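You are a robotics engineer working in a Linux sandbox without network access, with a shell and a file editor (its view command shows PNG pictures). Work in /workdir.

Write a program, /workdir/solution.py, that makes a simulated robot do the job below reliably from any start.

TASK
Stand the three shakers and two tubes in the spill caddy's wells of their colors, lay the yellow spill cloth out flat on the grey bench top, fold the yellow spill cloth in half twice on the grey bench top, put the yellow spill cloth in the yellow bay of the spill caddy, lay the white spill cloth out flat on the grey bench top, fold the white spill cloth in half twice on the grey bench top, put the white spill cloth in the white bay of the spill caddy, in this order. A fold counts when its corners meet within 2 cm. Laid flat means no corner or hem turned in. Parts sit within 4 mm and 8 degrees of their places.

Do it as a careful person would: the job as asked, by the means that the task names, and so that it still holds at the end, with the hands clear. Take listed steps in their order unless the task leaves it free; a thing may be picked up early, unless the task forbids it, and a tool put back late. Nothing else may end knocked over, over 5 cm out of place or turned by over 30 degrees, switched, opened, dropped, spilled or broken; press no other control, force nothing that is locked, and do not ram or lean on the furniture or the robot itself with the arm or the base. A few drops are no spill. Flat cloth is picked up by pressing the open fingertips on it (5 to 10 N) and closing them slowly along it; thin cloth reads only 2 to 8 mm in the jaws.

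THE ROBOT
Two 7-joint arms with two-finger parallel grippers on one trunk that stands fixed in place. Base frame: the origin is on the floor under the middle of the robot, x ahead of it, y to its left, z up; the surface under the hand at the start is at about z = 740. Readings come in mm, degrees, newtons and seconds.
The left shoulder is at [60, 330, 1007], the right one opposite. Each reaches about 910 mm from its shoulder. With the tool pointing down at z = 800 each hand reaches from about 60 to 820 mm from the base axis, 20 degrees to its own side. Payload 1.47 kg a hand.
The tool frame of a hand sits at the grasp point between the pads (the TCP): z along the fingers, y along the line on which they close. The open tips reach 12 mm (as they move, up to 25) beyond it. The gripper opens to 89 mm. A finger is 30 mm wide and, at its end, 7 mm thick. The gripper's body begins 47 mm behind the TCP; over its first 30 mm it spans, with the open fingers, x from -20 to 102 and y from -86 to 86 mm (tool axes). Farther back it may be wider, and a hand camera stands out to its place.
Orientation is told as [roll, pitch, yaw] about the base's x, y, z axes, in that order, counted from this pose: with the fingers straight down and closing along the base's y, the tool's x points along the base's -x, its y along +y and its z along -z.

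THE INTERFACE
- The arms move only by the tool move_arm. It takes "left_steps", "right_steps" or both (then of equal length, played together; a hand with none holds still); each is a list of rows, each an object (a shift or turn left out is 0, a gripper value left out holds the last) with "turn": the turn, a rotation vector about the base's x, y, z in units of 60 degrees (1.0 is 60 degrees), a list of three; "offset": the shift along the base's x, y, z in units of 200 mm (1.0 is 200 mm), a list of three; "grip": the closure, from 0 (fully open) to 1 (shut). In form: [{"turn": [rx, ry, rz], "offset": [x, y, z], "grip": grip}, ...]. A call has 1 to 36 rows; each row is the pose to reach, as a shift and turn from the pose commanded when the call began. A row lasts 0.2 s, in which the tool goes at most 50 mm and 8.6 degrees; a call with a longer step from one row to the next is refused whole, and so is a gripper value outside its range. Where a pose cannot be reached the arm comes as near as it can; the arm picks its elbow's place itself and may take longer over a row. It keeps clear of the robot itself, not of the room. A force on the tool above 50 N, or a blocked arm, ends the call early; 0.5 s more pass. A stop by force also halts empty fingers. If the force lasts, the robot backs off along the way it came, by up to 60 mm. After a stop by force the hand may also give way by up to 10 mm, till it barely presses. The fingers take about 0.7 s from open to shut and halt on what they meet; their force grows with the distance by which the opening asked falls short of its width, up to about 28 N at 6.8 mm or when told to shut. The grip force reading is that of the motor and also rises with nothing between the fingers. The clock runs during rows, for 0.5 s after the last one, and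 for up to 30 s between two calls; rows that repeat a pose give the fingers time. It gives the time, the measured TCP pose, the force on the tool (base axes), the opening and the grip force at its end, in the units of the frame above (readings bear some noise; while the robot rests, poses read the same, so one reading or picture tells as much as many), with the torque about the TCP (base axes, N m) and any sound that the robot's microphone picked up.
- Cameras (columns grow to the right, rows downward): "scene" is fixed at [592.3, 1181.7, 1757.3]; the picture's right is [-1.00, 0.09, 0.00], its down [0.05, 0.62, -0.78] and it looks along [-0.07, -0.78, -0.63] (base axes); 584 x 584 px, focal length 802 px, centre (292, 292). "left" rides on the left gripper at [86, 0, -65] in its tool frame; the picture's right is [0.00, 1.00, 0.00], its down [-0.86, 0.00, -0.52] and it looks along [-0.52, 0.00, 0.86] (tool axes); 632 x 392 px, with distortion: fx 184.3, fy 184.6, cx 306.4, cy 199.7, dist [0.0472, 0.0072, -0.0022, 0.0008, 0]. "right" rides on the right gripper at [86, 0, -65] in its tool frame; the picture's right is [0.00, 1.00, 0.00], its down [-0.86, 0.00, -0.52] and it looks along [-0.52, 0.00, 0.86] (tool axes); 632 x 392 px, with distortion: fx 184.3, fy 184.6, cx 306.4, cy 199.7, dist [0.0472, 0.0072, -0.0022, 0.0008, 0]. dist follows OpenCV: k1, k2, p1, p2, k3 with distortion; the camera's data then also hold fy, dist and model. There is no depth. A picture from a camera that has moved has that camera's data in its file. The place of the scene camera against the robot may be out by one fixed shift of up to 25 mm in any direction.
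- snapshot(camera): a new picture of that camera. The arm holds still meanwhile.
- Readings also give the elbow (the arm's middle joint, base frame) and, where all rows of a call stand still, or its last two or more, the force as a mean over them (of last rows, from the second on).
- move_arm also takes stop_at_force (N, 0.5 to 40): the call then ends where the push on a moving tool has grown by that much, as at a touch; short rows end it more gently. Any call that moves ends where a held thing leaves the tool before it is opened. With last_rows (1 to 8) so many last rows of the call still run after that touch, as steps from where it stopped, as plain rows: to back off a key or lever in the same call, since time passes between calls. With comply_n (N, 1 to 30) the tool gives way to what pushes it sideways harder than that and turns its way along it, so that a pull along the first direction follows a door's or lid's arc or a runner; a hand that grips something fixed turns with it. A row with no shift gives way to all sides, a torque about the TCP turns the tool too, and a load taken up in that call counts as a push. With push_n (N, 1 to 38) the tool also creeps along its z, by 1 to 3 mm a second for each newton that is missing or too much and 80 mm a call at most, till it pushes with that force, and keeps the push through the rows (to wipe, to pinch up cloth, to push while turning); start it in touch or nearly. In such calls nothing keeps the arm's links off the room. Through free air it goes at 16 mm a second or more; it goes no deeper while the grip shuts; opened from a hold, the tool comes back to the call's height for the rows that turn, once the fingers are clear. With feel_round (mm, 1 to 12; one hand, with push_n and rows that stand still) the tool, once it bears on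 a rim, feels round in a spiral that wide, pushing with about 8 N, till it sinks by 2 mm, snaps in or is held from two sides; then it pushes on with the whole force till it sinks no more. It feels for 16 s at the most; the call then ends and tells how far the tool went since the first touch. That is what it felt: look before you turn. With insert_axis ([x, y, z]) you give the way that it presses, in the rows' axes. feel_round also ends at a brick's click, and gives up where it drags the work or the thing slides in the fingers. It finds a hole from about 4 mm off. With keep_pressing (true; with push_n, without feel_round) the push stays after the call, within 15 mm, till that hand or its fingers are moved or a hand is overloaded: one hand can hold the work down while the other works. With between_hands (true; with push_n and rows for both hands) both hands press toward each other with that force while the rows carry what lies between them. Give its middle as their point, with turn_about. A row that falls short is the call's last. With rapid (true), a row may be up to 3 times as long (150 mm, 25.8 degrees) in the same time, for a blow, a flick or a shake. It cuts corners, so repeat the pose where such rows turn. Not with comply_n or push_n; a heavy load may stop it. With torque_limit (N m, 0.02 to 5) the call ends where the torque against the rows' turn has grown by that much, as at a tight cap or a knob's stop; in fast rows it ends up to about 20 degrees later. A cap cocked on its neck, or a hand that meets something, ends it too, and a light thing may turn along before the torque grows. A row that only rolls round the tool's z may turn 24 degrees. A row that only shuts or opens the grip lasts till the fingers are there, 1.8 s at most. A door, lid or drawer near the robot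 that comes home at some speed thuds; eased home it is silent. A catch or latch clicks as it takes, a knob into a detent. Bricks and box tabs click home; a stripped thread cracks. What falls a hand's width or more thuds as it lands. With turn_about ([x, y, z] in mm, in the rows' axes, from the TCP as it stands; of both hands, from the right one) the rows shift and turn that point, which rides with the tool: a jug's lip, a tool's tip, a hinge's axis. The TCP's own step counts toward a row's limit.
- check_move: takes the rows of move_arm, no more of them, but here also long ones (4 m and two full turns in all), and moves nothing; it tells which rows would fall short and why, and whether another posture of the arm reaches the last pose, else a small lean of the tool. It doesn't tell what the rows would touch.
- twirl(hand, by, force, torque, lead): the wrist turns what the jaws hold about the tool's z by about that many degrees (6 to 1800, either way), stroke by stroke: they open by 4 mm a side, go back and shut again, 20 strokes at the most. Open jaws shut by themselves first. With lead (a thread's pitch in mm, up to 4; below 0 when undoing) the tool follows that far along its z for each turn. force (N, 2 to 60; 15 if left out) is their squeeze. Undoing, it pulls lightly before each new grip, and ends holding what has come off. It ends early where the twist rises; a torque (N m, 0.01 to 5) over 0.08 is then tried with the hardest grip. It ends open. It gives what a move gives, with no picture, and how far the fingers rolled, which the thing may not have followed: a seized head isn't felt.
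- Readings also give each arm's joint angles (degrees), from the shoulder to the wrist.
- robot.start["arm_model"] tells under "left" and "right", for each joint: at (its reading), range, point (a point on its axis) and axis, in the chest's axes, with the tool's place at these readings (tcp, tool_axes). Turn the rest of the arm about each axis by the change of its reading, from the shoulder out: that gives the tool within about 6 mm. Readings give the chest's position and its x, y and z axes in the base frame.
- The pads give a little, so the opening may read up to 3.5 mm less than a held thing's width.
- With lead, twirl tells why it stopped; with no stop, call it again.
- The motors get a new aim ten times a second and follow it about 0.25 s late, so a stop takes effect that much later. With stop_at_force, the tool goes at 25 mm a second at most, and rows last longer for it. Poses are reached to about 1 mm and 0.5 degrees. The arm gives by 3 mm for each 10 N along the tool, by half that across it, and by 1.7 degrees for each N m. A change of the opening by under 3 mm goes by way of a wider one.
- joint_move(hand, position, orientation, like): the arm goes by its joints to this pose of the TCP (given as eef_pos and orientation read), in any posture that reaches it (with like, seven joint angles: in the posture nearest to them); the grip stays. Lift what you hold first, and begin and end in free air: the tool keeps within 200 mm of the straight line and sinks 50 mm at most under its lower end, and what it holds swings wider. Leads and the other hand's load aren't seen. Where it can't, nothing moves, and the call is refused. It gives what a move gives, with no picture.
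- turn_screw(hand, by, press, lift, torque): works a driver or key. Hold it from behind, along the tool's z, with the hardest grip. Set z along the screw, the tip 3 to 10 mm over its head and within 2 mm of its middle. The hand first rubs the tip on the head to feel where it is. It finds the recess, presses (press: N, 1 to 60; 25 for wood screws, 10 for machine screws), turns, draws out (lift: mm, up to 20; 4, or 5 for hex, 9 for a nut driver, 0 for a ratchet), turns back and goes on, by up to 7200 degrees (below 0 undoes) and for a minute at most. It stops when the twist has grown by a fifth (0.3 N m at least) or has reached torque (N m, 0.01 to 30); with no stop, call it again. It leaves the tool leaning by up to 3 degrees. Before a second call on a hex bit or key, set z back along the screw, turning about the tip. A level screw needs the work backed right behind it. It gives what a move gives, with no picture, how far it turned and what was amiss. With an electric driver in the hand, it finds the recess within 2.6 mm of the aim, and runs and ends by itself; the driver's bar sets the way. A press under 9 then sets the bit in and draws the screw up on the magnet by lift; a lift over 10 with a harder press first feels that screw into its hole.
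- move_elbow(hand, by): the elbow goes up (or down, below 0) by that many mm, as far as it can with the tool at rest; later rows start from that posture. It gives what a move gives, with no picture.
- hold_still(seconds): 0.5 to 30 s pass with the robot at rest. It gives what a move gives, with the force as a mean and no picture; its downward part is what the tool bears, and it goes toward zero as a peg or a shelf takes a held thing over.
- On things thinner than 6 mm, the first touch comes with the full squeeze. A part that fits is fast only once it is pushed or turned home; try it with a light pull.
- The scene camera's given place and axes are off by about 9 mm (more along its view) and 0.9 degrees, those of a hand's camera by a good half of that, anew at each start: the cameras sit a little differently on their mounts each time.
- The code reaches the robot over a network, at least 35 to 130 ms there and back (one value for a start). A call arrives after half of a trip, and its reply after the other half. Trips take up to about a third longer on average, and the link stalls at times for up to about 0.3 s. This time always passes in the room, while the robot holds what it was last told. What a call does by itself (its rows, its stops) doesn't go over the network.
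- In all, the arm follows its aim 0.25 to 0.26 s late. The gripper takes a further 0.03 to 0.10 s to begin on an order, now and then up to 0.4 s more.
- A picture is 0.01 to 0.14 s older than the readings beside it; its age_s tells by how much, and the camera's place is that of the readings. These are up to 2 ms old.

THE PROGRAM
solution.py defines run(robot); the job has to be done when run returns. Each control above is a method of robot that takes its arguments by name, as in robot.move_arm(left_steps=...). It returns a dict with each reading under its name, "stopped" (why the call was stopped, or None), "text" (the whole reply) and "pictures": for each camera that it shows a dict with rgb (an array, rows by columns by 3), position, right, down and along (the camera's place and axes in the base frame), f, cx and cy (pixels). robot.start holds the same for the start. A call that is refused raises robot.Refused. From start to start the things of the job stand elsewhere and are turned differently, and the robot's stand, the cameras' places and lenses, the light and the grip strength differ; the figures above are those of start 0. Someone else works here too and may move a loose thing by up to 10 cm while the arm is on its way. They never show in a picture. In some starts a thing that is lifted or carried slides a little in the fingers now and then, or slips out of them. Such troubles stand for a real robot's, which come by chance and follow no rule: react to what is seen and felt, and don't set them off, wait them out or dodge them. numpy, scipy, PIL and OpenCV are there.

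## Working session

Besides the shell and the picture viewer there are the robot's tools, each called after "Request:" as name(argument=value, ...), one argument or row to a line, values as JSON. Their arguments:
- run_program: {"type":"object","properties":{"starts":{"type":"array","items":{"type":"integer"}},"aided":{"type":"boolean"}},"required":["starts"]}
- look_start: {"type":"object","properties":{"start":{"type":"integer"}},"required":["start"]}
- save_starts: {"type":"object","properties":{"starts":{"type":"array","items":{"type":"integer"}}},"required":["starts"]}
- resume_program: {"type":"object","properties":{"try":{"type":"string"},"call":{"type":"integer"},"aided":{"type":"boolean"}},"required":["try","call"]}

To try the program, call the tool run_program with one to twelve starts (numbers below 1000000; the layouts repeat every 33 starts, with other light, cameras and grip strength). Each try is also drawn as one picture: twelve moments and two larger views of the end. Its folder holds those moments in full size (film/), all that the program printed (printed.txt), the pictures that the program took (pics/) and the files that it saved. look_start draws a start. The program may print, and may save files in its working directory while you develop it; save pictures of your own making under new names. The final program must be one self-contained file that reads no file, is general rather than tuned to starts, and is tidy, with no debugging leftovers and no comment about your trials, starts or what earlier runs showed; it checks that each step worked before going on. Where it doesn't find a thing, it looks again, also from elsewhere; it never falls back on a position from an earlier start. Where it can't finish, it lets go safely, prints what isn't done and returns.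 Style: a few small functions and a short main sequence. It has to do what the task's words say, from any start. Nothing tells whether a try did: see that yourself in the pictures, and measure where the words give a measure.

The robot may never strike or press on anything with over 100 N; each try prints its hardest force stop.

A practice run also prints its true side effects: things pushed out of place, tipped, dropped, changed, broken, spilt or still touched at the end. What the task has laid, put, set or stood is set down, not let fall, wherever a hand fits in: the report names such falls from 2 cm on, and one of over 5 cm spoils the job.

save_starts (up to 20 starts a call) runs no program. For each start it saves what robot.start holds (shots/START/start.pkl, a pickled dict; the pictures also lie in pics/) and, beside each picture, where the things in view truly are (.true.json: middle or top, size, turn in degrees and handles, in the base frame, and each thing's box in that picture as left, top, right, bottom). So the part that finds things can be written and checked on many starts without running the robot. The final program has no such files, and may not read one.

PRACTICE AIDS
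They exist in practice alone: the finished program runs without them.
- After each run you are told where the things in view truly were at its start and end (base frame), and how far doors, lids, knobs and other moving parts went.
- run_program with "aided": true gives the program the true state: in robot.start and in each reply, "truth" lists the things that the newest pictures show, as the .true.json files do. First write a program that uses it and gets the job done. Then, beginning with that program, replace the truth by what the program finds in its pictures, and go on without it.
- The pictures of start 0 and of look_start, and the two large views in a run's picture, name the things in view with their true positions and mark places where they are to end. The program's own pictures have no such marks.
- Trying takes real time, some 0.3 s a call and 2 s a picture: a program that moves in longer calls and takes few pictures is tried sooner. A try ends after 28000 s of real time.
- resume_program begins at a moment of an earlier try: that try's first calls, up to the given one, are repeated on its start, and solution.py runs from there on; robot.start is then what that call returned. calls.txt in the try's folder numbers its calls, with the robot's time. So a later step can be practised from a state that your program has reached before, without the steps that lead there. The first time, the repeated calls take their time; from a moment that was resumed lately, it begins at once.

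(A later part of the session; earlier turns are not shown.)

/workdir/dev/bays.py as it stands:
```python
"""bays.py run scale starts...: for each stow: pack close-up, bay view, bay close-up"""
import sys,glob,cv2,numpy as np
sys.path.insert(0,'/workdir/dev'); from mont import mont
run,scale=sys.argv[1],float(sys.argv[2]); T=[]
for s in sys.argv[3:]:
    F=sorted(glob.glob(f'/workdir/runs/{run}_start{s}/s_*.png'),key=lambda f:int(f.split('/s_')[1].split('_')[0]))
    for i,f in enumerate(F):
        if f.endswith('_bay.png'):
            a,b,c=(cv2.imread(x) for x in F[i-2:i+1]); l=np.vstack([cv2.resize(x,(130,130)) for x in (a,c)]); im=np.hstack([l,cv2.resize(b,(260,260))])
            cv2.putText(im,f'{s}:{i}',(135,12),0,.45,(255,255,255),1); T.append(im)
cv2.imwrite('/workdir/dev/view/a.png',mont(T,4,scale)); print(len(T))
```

```bash
cd /workdir; python3 - <<'E'
import re,glob
for d in sorted(glob.glob('runs/024_start*')):
    L=open(d+'/log.txt').read().split('\n')
    for i,l in enumerate(L):
        if l.startswith('RIM 62'):
            g=[x for x in L[:i] if x.startswith('GAP')][-1].split(); ws=[]; t0=float(re.findall(r' t=([\d.]+)','\n'.join(L[i-3:i]))[-1]); ex=''
            for x in L[i+1:]:
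                m=re.search(r' t=([\d.]+).* w([\d.]+) g',x)
                if x.startswith('bay'): ex+=' q'+x.split()[5]
                if 'joint_move' in x: ex+=' JM'
                if 'move_elbow' in x: ex+=' el'
                if m:
                    if float(m[2])>30: break
                    ws.append(float(m[2])); t=float(m[1])
            n=[x for x in L[i:] if x.startswith('GAP')]
            if n: n=n[0].split(); print(d[-3:],n[1],g[5],g[6],'->',n[5],n[6],'d %.0f'%(float(n[8])-float(g[8])),'T %.0f'%(t-t0),l.split()[3],ws,ex)
E
python3 dev/bays.py 024 0.8 244 265 276 284
```

```text
244 bay 2.9 4.1 -> 8.3 1.1 d 3 T 16 11.6 [10.0, 9.2, 8.7, 8.7]  q-135
244 bay 13.7 2.9 -> 25.1 -0.7 d 11 T 16 11.6 [10.3, 10.3, 9.9, 10.3]  q-135
244 even 21.5 3.5 -> 16.7 -0.7 d -5 T 9 12.4 [10.7, 10.7, 10.7] 
244 even 16.7 -0.7 -> 14.3 -0.7 d -2 T 9 13.5 [13.0, 13.0, 12.0] 
244 bay 14.3 -0.7 -> 20.9 -0.7 d 7 T 19 14.8 [14.0, 14.2, 15.0, 15.0, 15.0, 15.0, 15.3]  el el q-135
244 bay 9.5 1.1 -> 24.5 -0.7 d 15 T 17 12.8 [10.8, 10.4, 10.0, 10.0, 10.6]  el q-135
265 bay 14.3 2.9 -> 20.3 -1.3 d 6 T 16 11.1 [10.2, 10.2, 10.2, 10.7]  q-45
265 even 23.9 6.5 -> 15.5 -1.3 d -9 T 9 11.3 [9.9, 9.9, 9.9] 
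265 bay 15.5 -1.3 -> 28.1 -2.5 d 13 T 17 11.3 [10.4, 10.4, 10.4, 10.4, 10.4]  el q-45
265 even 19.1 1.7 -> 18.5 -1.3 d -1 T 9 11.1 [10.1, 10.1, 10.1] 
265 even 18.5 -1.3 -> 16.7 -2.5 d -2 T 9 12.8 [11.8, 11.8, 11.8] 
265 bay 16.7 -2.5 -> 19.7 -1.3 d 3 T 16 12.1 [11.4, 10.7, 10.7, 10.7]  q-45
265 bay 11.3 5.9 -> 23.9 7.7 d 12 T 16 11.4 [9.7, 8.4, 8.4, 8.4]  q-45
265 bay 11.9 0.5 -> 22.7 -1.9 d 11 T 16 11.6 [10.4, 10.1, 10.1, 10.5]  q-45
265 bay 7.1 2.3 -> 11.9 -1.3 d 4 T 17 9.0 [8.0, 7.5, 7.5, 7.7]  q-45
268 bay 8.3 7.7 -> 16.1 2.3 d 5 T 15 9.9 [8.4, 8.0, 8.0, 8.0]  q135
268 bay 6.5 2.9 -> 14.3 0.5 d 7 T 16 10.7 [9.7, 9.7, 9.7]  q-135
273 even 16.1 3.5 -> 13.7 -1.9 d -3 T 10 10.1 [9.1, 9.1, 8.8] 
273 bay 13.7 -1.9 -> 17.9 0.5 d 4 T 15 11.3 [10.4, 10.4, 10.4]  q135
273 bay 10.1 5.3 -> 21.5 7.7 d 11 T 15 10.4 [9.4, 9.4, 9.4]  q135
273 bay 1.7 4.7 -> 2.3 5.3 d 1 T 15 9.6 [8.2, 8.2, 8.2]  q135
273 even 17.9 7.1 -> 11.3 0.5 d -8 T 9 10.8 [10.1, 9.6, 9.6] 
273 bay 11.3 0.5 -> -1.9 13.1 d 2 T 16 14.0 [12.5, 12.1, 10.4, 10.9]  q45
276 bay 13.7 4.1 -> 31.1 -0.7 d 17 T 16 11.2 [9.9, 9.9, 9.9, 9.9]  q-135
276 bay 10.1 5.3 -> 20.9 -0.1 d 9 T 16 10.5 [9.3, 9.3, 9.3, 8.9]  q-135
276 bay 11.3 4.7 -> 21.5 -0.7 d 9 T 16 11.9 [10.0, 9.6, 9.6, 10.0]  q-135
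276 even 17.3 4.7 -> 14.3 0.5 d -4 T 9 10.9 [9.9, 9.9, 9.9] 
276 bay 14.3 0.5 -> 38.3 -0.7 d 24 T 16 12.2 [11.0, 11.0, 10.9, 11.3]  q-135
276 bay 8.3 5.9 -> 16.7 -0.1 d 6 T 16 11.2 [10.0, 9.4, 9.4, 9.4]  q-135
276 even 21.5 3.5 -> 20.9 4.1 d -0 T 9 10.8 [10.0, 10.0, 10.0] 
276 even 20.9 4.1 -> 19.1 1.1 d -2 T 9 11.4 [10.3, 10.3, 10.3] 
276 bay 12.5 7.7 -> 16.1 -0.1 d 1 T 17 9.1 [8.1, 8.1, 8.1, 8.1]  q-135
281 bay 9.5 6.5 -> 12.5 2.3 d 1 T 14 12.1 [11.5, 11.5, 11.5]  q-45
281 bay 9.5 0.5 -> 12.5 1.7 d 3 T 15 10.5 [9.2, 8.8, 8.8]  q-135
283 bay 8.3 6.5 -> 2.3 2.3 d -7 T 14 11.5 [9.9, 9.9, 9.9]  q-45
283 bay 8.9 5.3 -> 23.3 -0.7 d 13 T 16 9.9 [9.0, 8.7, 8.7, 8.7]  q-135
283 bay 8.3 7.7 -> 16.7 -0.1 d 5 T 16 11.7 [10.0, 9.6, 9.6, 9.2]  q-135
284 bay 10.1 6.5 -> 15.5 -0.7 d 4 T 16 12.5 [11.3, 10.2, 11.0]  q-45
284 bay 10.7 2.9 -> 29.3 -0.1 d 18 T 17 10.8 [9.5, 9.1, 8.7, 9.0]  q-135
284 bay -1.9 5.9 -> 19.1 41.9 d 40 T 17 10.3 [9.2, 8.6, 8.6, 9.1]  q-135
284 even 21.5 2.3 -> 17.9 -0.7 d -4 T 10 11.1 [10.0, 10.0, 10.0] 
284 even 17.9 -0.7 -> 19.7 -1.3 d 2 T 9 13.9 [11.9, 11.9, 11.9] 
284 bay 13.7 1.7 -> 30.5 -1.9 d 17 T 17 11.0 [10.1, 9.0, 9.0, 9.0]  q-135
285 even 24.5 -1.3 -> 20.3 -2.5 d -4 T 9 11.0 [9.8, 9.8, 9.7] 
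285 even 20.3 -2.5 -> 22.7 -2.5 d 2 T 9 11.0 [9.6, 9.6, 9.6] 
285 bay 14.3 1.1 -> 11.9 1.1 d -2 T 15 10.5 [9.4, 9.5, 9.5]  q-45
285 even 21.5 2.3 -> 17.3 2.3 d -4 T 9 10.9 [10.1, 10.1, 10.1] 
285 even 17.3 2.3 -> 20.3 0.5 d 3 T 9 10.6 [9.9, 9.9, 9.9] 
285 bay 15.5 2.3 -> 27.5 -0.7 d 12 T 16 12.0 [11.1, 10.9, 11.4]  q-135
287 even 8.3 16.1 -> 6.5 17.9 d 1 T 9 11.9 [10.1, 10.1, 10.1] 
287 even 6.5 17.9 -> 3.5 13.7 d -5 T 9 12.3 [11.1, 11.1, 11.1] 
287 bay 3.5 13.7 -> 7.1 16.1 d 4 T 18 12.7 [11.1, 10.1, 9.6, 9.6, 9.6, 9.6]  el q-135
287 bay 8.3 2.3 -> 32.3 18.5 d 29 T 17 11.0 [9.3, 9.0, 9.0, 9.0, 9.0]  q-135
287 bay 13.7 2.3 -> 25.1 -0.1 d 11 T 17 12.0 [10.9, 10.1, 10.1, 10.1, 10.1]  q-135
287 bay 9.5 1.7 -> 23.3 -0.1 d 14 T 17 11.0 [9.2, 8.5, 8.5, 8.5, 8.5]  q-135
287 even 25.7 -0.7 -> 21.5 -2.5 d -4 T 9 11.0 [9.3, 9.3, 9.1] 
287 even 21.5 -2.5 -> 23.3 -2.5 d 2 T 9 11.8 [10.9, 10.9, 10.9] 
290 bay 8.9 2.9 -> 14.9 7.7 d 7 T 17 11.5 [10.5, 10.5, 10.6, 10.6, 10.6]  q-135
290 bay 6.5 2.3 -> 5.9 -0.7 d -1 T 14 11.6 [9.9, 9.5, 9.5]  q135
292 bay 10.7 3.5 -> 13.1 -0.7 d 2 T 17 9.8 [8.6, 8.6, 7.9, 7.9, 8.3]  q-135
292 even 14.3 4.7 -> 13.1 2.3 d -2 T 9 11.4 [9.8, 9.8, 9.2] 
292 bay 13.1 2.3 -> -1.9 8.3 d -5 T 13 10.5 [9.5, 9.5, 9.5]  q135
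20
```

```bash
cd /workdir; wc -l dev/parts/*.py; cat dev/parts/80_fold.py
```

```text
  229 dev/parts/10_core.py
  159 dev/parts/20_view.py
  191 dev/parts/30_find.py
  170 dev/parts/40_room.py
  258 dev/parts/50_bottles.py
  118 dev/parts/60_outline.py
  286 dev/parts/70_cloth.py
  366 dev/parts/80_fold.py
   43 dev/parts/90_main.py
 1820 total
# ---------------------------------------------------------------- folding

FINGER = 7.0                # thickness of a fingertip
STRIP_SPAN = 48.0           # how far inside its end the once folded strip is held
FOLD_LIMIT = 19.0           # the corners of a fold never count as meeting beyond this
RIGHTWARD = np.array([0.0, -1.0])


def plan_folds(room):
    """Chooses where the once folded strip is to lie and which end goes over then, for enough reach and room."""
    obstacles = room.obstacles(None)

    def ease(plan):
        middle, out = plan
        poses = [(hand, tips_at(middle + [x, 91 * SIDE[hand]], up, 90 * SIDE[hand])) for hand in HANDS for x, up in ((0, 13), (-230, 130))]
        poses += [(LEFT, tips_at(middle + 20 * HOME + 90 * out, 0, 0, -16 * out)),
                  (LEFT, tips_at(middle + 20 * HOME - 110 * out, 60, 0, 38 * out)),
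                  (RIGHT, tips_at(middle + 50 * HOME - 115 * out, 0, -45 * out[1], 14 * (out + OUT)))]
        rims = middle + [(x, y) for x in (-80, 0, 60) for y in (135 * out[1], -170 * out[1])]
        free = min(beyond_caddy(room.caddy, rims).min(), *(room.clearance(p, PINCH, obstacles) for _, p in poses))
        return min(22, free, *(slack(hand, p) for hand, p in poses)) - gap(middle, room.zone + 100 * OUT) / 8 - 2 * out[1]

    plans = [(room.zone + shift, out) for shift in itertools.product((70, 100), range(-60, 61, 15)) for out in (RIGHTWARD, -RIGHTWARD)]
    room.strip, room.free_end = max(plans, key=ease)
    P["ease"] = ease((room.strip, room.free_end)) + gap(room.strip, room.zone + 100 * OUT) / 8 + 2 * room.free_end[1]  #DEV


def unroll(rig):
    """Pins the trailed cloth with the rear fingers, lets the held crease fall forward, and strokes it flat."""
    thickness = max(10, *(rig.opening(hand) for hand in HANDS))
    rig.move({hand: raised(rig.aim[hand], -20) for hand in HANDS}, step=4, stop_at_force=3)
    rig.fingers(HANDS, [0, 0, 0], push_n=5)
    rig.fingers(HANDS, [0, *np.linspace(thickness, PINCH, 6)[1:], PINCH, PINCH], keeping_still(HOME, thickness), push_n=5)
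    rig.move({hand: [raised(rig.aim[hand], 5), rig.aim[hand] + [40, 0, 5, 0, 0, 0]] for hand in HANDS}, step=6)
    withdraw(rig, HANDS)


def first_fold(rig, room, colour, outline):
    """Pinches a ridge along the sheet's middle line, lifts it till both halves hang, and trails them down.

    The jaws stand a little askew. That gives the lower half a lead, which it uses up on the outside of the second fold.
    """
    corners = np.array([corner.place for corner in outline.corners])
    middles = (corners + np.roll(corners, 1, 0)) / 2
    line = max(middles - np.roll(middles, 2, 0), key=lambda v: v[1])
    reach = np.linalg.norm(line) / 2 - 34
    grips, ways = {}, {}
    for hand in HANDS:
        spot = corners.mean(0) + SIDE[hand] * reach * unit(line) + 2.5 * perp(unit(line))
        grips[hand] = tips_at(spot, LAYER, wrist_turn(hand, spot, heading(SIDE[hand] * line) - 10 * room.free_end[1]))
        end = tips_at(room.strip + [0, SIDE[hand] * reach], 13, 90 * SIDE[hand])
        ways[hand] = trail(end, OUT, ((230, 114), (215, 80), (102, 64), (30, 16), (0, 0)))
    if pinch(rig, grips):
        room.cloths[colour] = room.strip
        lift = {hand: [raised(p, 125), raised(ways[hand][0], 12)] for hand, p in grips.items()}
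        if rig.move(lift, step=20, settle=2) and rig.move(ways, step=20) and holding(rig, HANDS):
            unroll(rig)
        else:
            release(rig, HANDS, 36, HOME)


def straddle(hold, out, height, drop, turn):
    """The stance with one fingertip on `hold` at that height, and the other one farther `out`, lower by `drop`."""
    def stance(opening):
        span = max(opening, 2.4 * abs(drop), 10) + FINGER
        tilt = math.degrees(math.asin(drop / span))
        return tips_at(hold + out * (span - FINGER) / 2, height - drop * (1 - FINGER / span) / 2, turn, -tilt * out)
    return stance


def press_evenly(rig, hand, hold, out, height, turn, jaws):
    """Sets both fingertips down and tilts the hand till they share the push; returns the stance that does so."""
    drop = height + 1
    stance = straddle(hold, out, height, drop, turn)
    rig.move({hand: raised(stance(jaws), 24)}, step=25, settle=2, opening=jaws)
    idle_force, idle_moment = rig.force(hand), rig.moment(hand)
    rig.move({hand: raised(stance(jaws), -3)}, step=6, stop_at_force=5)
    rig.fingers([hand], [jaws] * 4, push_n=10)
    for _ in range(3):
        push = rig.force(hand) - idle_force
        moment = 1000 * (rig.moment(hand) - idle_moment) - np.cross(TIP * tool_axes(rig.pose[hand])[:, 2], push)
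        share = np.clip(moment[:2] @ -perp(out) / max(push[2], 3) / (jaws + FINGER) * 2, -1, 1)
        print(f"share {share:.2f} drop {drop:.1f} z {rig.pose[hand][2] - stance(jaws)[2]:.1f}", push)  #DEV
        if abs(share) < 0.55:
            break
        drop -= 1.2 * share
        level = straddle(hold, out, height, drop, turn)
        rig.play({hand: [rig.aim[hand] + level(jaws) - stance(jaws)] * 5}, [jaws] * 5, push_n=10)
        stance = level
    return stance


def pinch_rim(rig, hand, rim, out, span, layers, turn):
    """Holds the cloth down `span` inside its rim, and gathers all its layers up with the other finger."""
    jaws = span + FINGER
    hover(rig, {hand: tips_at(rim + (jaws / 2 - span) * out, 0, turn)}, jaws)
    stance = press_evenly(rig, hand, rim - span * out, out, layers * LAYER, turn, jaws)
    rig.fingers([hand], [jaws, *np.linspace(jaws, 0, 11)[1:], 0, 0], stance, push_n=10)
    if rig.opening(hand) > 19:
        rig.fingers([hand], [0])
    print("RIM", span, layers, rig.opening(hand), rig.reply[hand + "_grip_force"])  #DEV
    return holding(rig, [hand])


def outer_corner(points, end, hem):
    """Where the farthest reach of the points one way meets their farthest reach the other way, close to that corner."""
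    near = points[np.linalg.norm(points - points[np.argmax(points @ (end + hem))], axis=1) < 30]
    return (near @ end).max() * end + (near @ hem).max() * hem


def second_fold(rig, room, colour, strip):
    """Takes the strip by one end and turns it over onto the other."""
    out, hem = strip.side(room.free_end), strip.side(HOME)
    near, far = (outer_corner(strip.points, way, hem) - 52 * hem for way in (out, -out))
    rim = strip.rim(near - 40 * out, out)
    lead = np.clip(1.3 * (strip.box()[2] - SHEET - 1), 3, 13)
    start, goal = rim - (STRIP_SPAN - 5) * out, far + (STRIP_SPAN + 5 - lead) * out
    turn = min((wrist_turn(LEFT, rim, heading(way)) for way in (hem, -hem)), key=lambda turn: abs(turn - bearing(LEFT, rim)))
    if pinch_rim(rig, LEFT, rim, out, STRIP_SPAN, 2, turn):
        room.cloths[colour] = far + 35 * out - 10 * hem
        arc = ((0.03, 28, -8), (0.23, 58, 6), (0.5, 68, 19), (0.8, 55, 30), (1, 26, 38))
        rig.move({LEFT: [tips_at(start + along * (goal - start), up, turn, lean * out) for along, up, lean in arc]}, step=14, settle=2)
    release(rig, [LEFT], 42, 0.79 * out)


def close_look(rig, room, xy, direction):
    """A picture from low over xy, with the camera on that side of the hand if there is reach and room."""
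    obstacles = room.obstacles(None)
    choices = (camera_over(xy, BENCH + height, wrist_turn(RIGHT, xy, direction + swing), lean)
               for height in (170, 205, 245) for lean in (17, 30, 42) for swing in (0, 90, -90, 180))
    p = max(choices, key=lambda p: min(way_slack(RIGHT, [p, at_height(p, 930)]), room.clearance(p, FULL_OPEN, obstacles), 12))
    travel(rig, RIGHT, [at_height(p, 930), p], opening=FULL_OPEN)
    return rig.look(RIGHT)


def corner_gap(rig, room, outline, end, hem, level):
    """How far the corner of the uppermost layer lies from the outermost corner, in a close picture.

    The uppermost layer ends where the shade first falls off, going outward; `level` is the stack's middle height.
    """
    corner = outer_corner(outline.points, end, hem)
    view = close_look(rig, room, corner + 25 * (end + hem), heading(end + hem))
    local = Grid((-64, -64), (26, 26), 0.6).xy
    rgb, seen = view.sample(np.dstack([corner + local @ [end, hem], np.full(local.shape[:2], level)]))
    logs = np.log(cv2.GaussianBlur(rgb, (0, 0), 2.2))
    tint = logs - logs.mean(axis=-1, keepdims=True)
    own, ground = (np.median(tint[abs(local.max(axis=-1) - ring) < 8], axis=0) for ring in (-40, 16))
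    cloth = biggest_blob(ndimage.binary_opening(seen & ((tint - (own + ground) / 2) @ (own - ground) > 0), np.ones((7, 7))))
    top = cloth.copy()
    for axis, blur in enumerate(((1.2, 3.5), (3.5, 1.2))):
        shade = ndimage.gaussian_filter(np.log(rgb[..., :2].mean(axis=-1)), blur)
        top &= ~np.maximum.accumulate(ndimage.correlate1d(shade, [1, 0, 0, 0, 0, -1, 0], axis) > 0.07, axis)
    cells = local[biggest_blob(ndimage.binary_opening(top, np.ones((11, 11))))]
    if not len(cells):
        return math.inf
    short = outer_corner(local[cloth], *np.eye(2)) - cells[np.argmax(cells.sum(axis=1))]
    P["close"](rgb, outline, outer_corner(local[cloth], *np.eye(2)), short)  #DEV
    return np.linalg.norm(np.maximum(short - 5.5, 0))


def has_size(outline, length, width):
    """Whether the outline is about a rectangle with its sides within those limits."""
    _, _, long, short = outline.box()
    return length[0] < long < length[1] and width[0] < short < width[1] and outline.area > 0.86 * long * short


def is_strip(outline):
    return has_size(outline, (244, 266), (118, 136))


def make_strip(rig, room, colour):
    """Lays the cloth out flat and folds it in half, over again till its corners meet."""
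    shun = np.zeros(2)
    while True:
        first_fold(rig, room, colour, flatten(rig, room, colour, shun))
        P["tag"] = "fold1"  #DEV
        strip, shun = see_cloth(rig, room, colour), 4 * OUT
        if is_strip(strip) and all(corner_gap(rig, room, strip, strip.side(way), strip.side(HOME), BENCH + 6) < 12
                                   for way in (-room.free_end, room.free_end)):
            return strip


# ---------------------------------------------------------------- the twice folded pack

PACK_SPAN = 62.0            # how far inside its open corner a pack is held
PACK_RELEASE = 50.0         # opening at which it is let go
OVERHANG = 8.0              # it is laid this far toward that corner, so that it covers the bay's label there
Pack = collections.namedtuple("Pack", "middle tip out depth gap")       # `out` points to the open corner, at `tip`
Laying = collections.namedtuple("Laying", "cost flip out way")


def measure_pack(rig, room, outline):
    """The pack with that outline, and how far apart its corners lie; None if it is no pack."""
    if not has_size(outline, (124, 150), (120, 142)):
        return None
    end, hem = outline.side(-room.free_end), outline.side(HOME)
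    out = unit(end + hem)
    return Pack(outline.box()[0], outline.rim(outer_corner(outline.points, end, hem) - 40 * out, out), out,
                np.ptp(outline.points @ out), corner_gap(rig, room, outline, end, hem, BENCH + 8))


def lifting_way(pack, flip):
    """The way from the grip on a pack's open corner up to where it hangs free; `flip` is to the hand's camera side."""
    turn = wrist_turn(RIGHT, pack.tip, heading(pack.out) + flip)
    profile = ((-12, 0, 19), (2, 45, 0), (37, pack.depth - PACK_SPAN + 30, 0))
    return [tips_at(pack.tip - (PACK_SPAN + back) * pack.out, up, turn, -tilt * pack.out) for back, up, tilt in profile]


def hardship(room, way):
    """A cost that is least where the right hand has reach and room on its way with a pack."""
    spare, obstacles = way_slack(RIGHT, way), room.obstacles(None)
    free = min(room.clearance(p, PACK_RELEASE if p[2] < RIM + 20 else 20, obstacles) for p in way)
    return max(-spare, 0) + 50 * (free < 1) - min(spare, 20) / 20 - min(free, 10) / 10


def best_laying(room, pack, flip, middle, level, outs):
    """The handiest way to lay the hanging pack about that middle, with its open corner toward one of `outs`."""
    hang, ahead, options = pack.depth - PACK_SPAN, towards(bearing(RIGHT, middle)), []
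    profile = ((0, hang + 26, 0), (0, hang - 2, 0), (27, hang - 12, 5), (hang - 14, 38, 15), (hang + 8, 14, 15))
    for out, lean in itertools.product(outs, (0, 10, 20, 30, 40)):
        start, turn = middle + (OVERHANG - pack.depth / 2) * out, wrist_turn(RIGHT, middle, heading(out) + flip)
        way = [tips_at(start + along * out, level - BENCH + up, turn, lean * ahead - tilt * out) for along, up, tilt in profile]
        awkward = lean * (0.2 + abs(ahead @ perp(out)) + max(ahead @ out, 0)) / 10
        awkward += P.get("bias", 0) * (out @ towards(room.caddy[2]) < 0)  #DEV
        opened = way[-1] + [*(18 * out), 0, 0, 0, 0]
        options.append(Laying(awkward + hardship(room, [at_height(way[0], TRAVEL), *way, opened]), flip, out, way))
    return min(options, key=lambda laying: laying.cost)


def plan_move(room, pack, *target):
    """The best laying at that target, with the grip that also suits lifting the pack."""
    layings = (best_laying(room, pack, flip, *target) for flip in (90, -90))
    return min(layings, key=lambda laying: laying.cost + hardship(room, lifting_way(pack, laying.flip)))


def lift_pack(rig, pack, laying, height):
    """Lifts the pack by its open corner and carries it, at that height, to where the laying begins."""
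    grip, *way = lifting_way(pack, laying.flip)
    top = pose(way[-1][:2] - (height - way[-1][2]) * towards(bearing(RIGHT, way[-1])) / 2, height, grip[3])
    return (pinch_rim(rig, RIGHT, pack.tip, pack.out, PACK_SPAN, 4, grip[3]) and rig.move({RIGHT: way}, step=14, settle=3)
            and rig.move({RIGHT: [top, at_height(laying.way[0], height)]}, step=28, settle=2))


def even_out(rig, room, pack):
    """Hangs the pack up by its open corner and lays it down again, which draws its layers together."""
    laying = plan_move(room, pack, pack.middle - 5 * pack.out, BENCH, [pack.out])
    if lift_pack(rig, pack, laying, laying.way[0][2] + 18):
        rig.move({RIGHT: laying.way}, step=14)
    release(rig, [RIGHT], PACK_RELEASE, -pack.out)


def make_pack(rig, room, colour, strip, tolerance):
    """Folds the strip in half; returns the pack if its corners meet within the tolerance, else None."""
    for _ in range(3):
        second_fold(rig, room, colour, strip)
        P["tag"] = "fold2"  #DEV
        strip = see_cloth(rig, room, colour)
        if not is_strip(strip):
            break
    pack = measure_pack(rig, room, strip)
    for hopeless in (26, 22, 19):
        if pack is not None and tolerance <= pack.gap < hopeless:
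            even_out(rig, room, pack)
            P["tag"] = "even"  #DEV
            pack = measure_pack(rig, room, see_cloth(rig, room, colour))
    return pack if pack is not None and pack.gap < tolerance else None


# ---------------------------------------------------------------- stowing

def bay_middle(room, colour):
    return on_caddy(room.caddy, BAYS[colour], FLOOR)[:2]


def bay_target(room, colour):
    return bay_middle(room, colour), FLOOR, [towards(room.caddy[2] + diagonal) for diagonal in (45, 135, 225, 315)]


def stow(rig, room, colour, pack):
    """Lays the pack into its bay; returns the way its open corner points there, or None if it did not get there."""
    laying = plan_move(room, pack, *bay_target(room, colour))
    if not lift_pack(rig, pack, laying, TRAVEL):
        return release(rig, [RIGHT], PACK_RELEASE, -pack.out)
    if not caddy_in_place(room, rig.look(RIGHT)):
        print("CADDY MOVED?")  #DEV
        find_caddy(rig, room, room.caddy[:2])
    laying = best_laying(room, pack, laying.flip, *bay_target(room, colour))
    print("bay", laying.flip, f"cost {laying.cost:.1f} quarter {wrap(heading(laying.out) - room.caddy[2]):.0f}", laying.way[0])  #DEV
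    rig.move({RIGHT: [at_height(laying.way[0], TRAVEL), *laying.way]}, step=14)
    release(rig, [RIGHT], PACK_RELEASE, -laying.out)
    return laying.out


def cloth_on_caddy(rig, room, colour, spot):
    """A raster over the caddy, and its cells that show that cloth or the bay's label of the same colour."""
    view, grid = look_at(rig, RIGHT, spot, 1030), Grid.around(room.caddy, 230, 1.5)
    rgb, seen = view.sample(grid.at(FLOOR + 10))
    rgb = cv2.GaussianBlur(rgb, (0, 0), 0.8)
    mask = coloured(rgb, colour) if colour in HUES else hue_and_saturation(rgb)[1] < 0.22
    mask &= seen & (beyond_caddy(room.caddy, grid.xy) < -3) & (in_caddy_axes(room.caddy, grid.xy)[..., 0] < 66)
    P["bay"](view, room, colour, grid, mask)  #DEV
    return grid, ndimage.binary_opening(ndimage.binary_fill_holes(mask), np.ones((5, 5)))


def lies_in_bay(rig, room, colour, out, tolerance):
    """Whether the cloth lies within its bay and still folded, with its open corner toward `out`."""
    grid, mask = cloth_on_caddy(rig, room, colour, bay_middle(room, colour))
    if not mask.any():
        return False
    outline = Outline(biggest_blob(mask), grid)
    sides = [towards(heading(out) + half) for half in (-45, 45)]
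    inside = abs(in_caddy_axes(room.caddy, outline.points) - BAYS[colour]).max() < 94
    P["tag"] = "bay"; print("INBAY", inside, outline.box(), outline.area ** .5)  #DEV
    return inside and has_size(outline, (124, 165), (118, 150)) and corner_gap(rig, room, outline, *sides, FLOOR + 8) < tolerance


def fetch_back(rig, room, colour, surely_there):
    """Takes the cloth back to the lane if any of it lies in or on the caddy."""
    for _ in range(4):
        grid, mask = cloth_on_caddy(rig, room, colour, on_caddy(room.caddy, (-30, 0), RIM)[:2])
        from_bays = {name: abs(in_caddy_axes(room.caddy, grid.xy) - bay).max(axis=-1) for name, bay in BAYS.items()}
        off_label = from_bays[colour] - LABEL_HALF
        in_sight = ndimage.binary_opening(mask & (off_label > 1), iterations=2).sum() * grid.step ** 2 > 500
        if not (in_sight or surely_there and mask.any()):
            return
        depth = ndimage.distance_transform_edt(mask) * grid.step
        heights = np.where(np.minimum(*from_bays.values()) < 62, FLOOR + 8, RIM + 6) - BENCH
        cells = room.chance.permutation(np.argwhere(depth >= min(24, 0.7 * depth.max())))[:25]
        spots = [(-min(off_label[i, j], 20) / 20, grid.xy[i, j], heights[i, j], bearing(RIGHT, grid.xy[i, j])) for i, j in cells]
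        if drag_out(rig, room, spots):
            surely_there, room.cloths[colour] = False, room.zone


def fold_and_stow(rig, room, colour, tolerance):
    """One attempt at the three steps for a cloth; tells whether it then lies folded in its bay."""
    choose_zone(room, colour)
    plan_folds(room)
    print("zone", colour, room.zone, room.strip, room.free_end); P["tag"] = "first"  #DEV
    pack = make_pack(rig, room, colour, make_strip(rig, room, colour), tolerance)
    out = None if pack is None else stow(rig, room, colour, pack)
    if out is not None and lies_in_bay(rig, room, colour, out, min(tolerance + 2, FOLD_LIMIT)):
        print("STOWED", colour)  #DEV
        return True
    if pack is not None:
        fetch_back(rig, room, colour, surely_there=out is not None)
    return False


def put_away(rig, room, colour):
    """Lays a cloth out, folds it twice and stows it; starts over, a little less strictly, where a step has not worked."""
    tolerance = 15.0
    for setbacks in itertools.count():
        try:
            survey(rig, room)
            if setbacks:
                fetch_back(rig, room, colour, surely_there=False)
            while not fold_and_stow(rig, room, colour, tolerance):
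                tolerance = min(tolerance + 0.6, FOLD_LIMIT - 1)
            return
        except (Trouble, rig.robot.Refused):
            import traceback; print("NOTE setback", traceback.format_exc())  #DEV
            if setbacks == 3 or not rig.has_time():
                raise
            clear_hands(rig, room)
```

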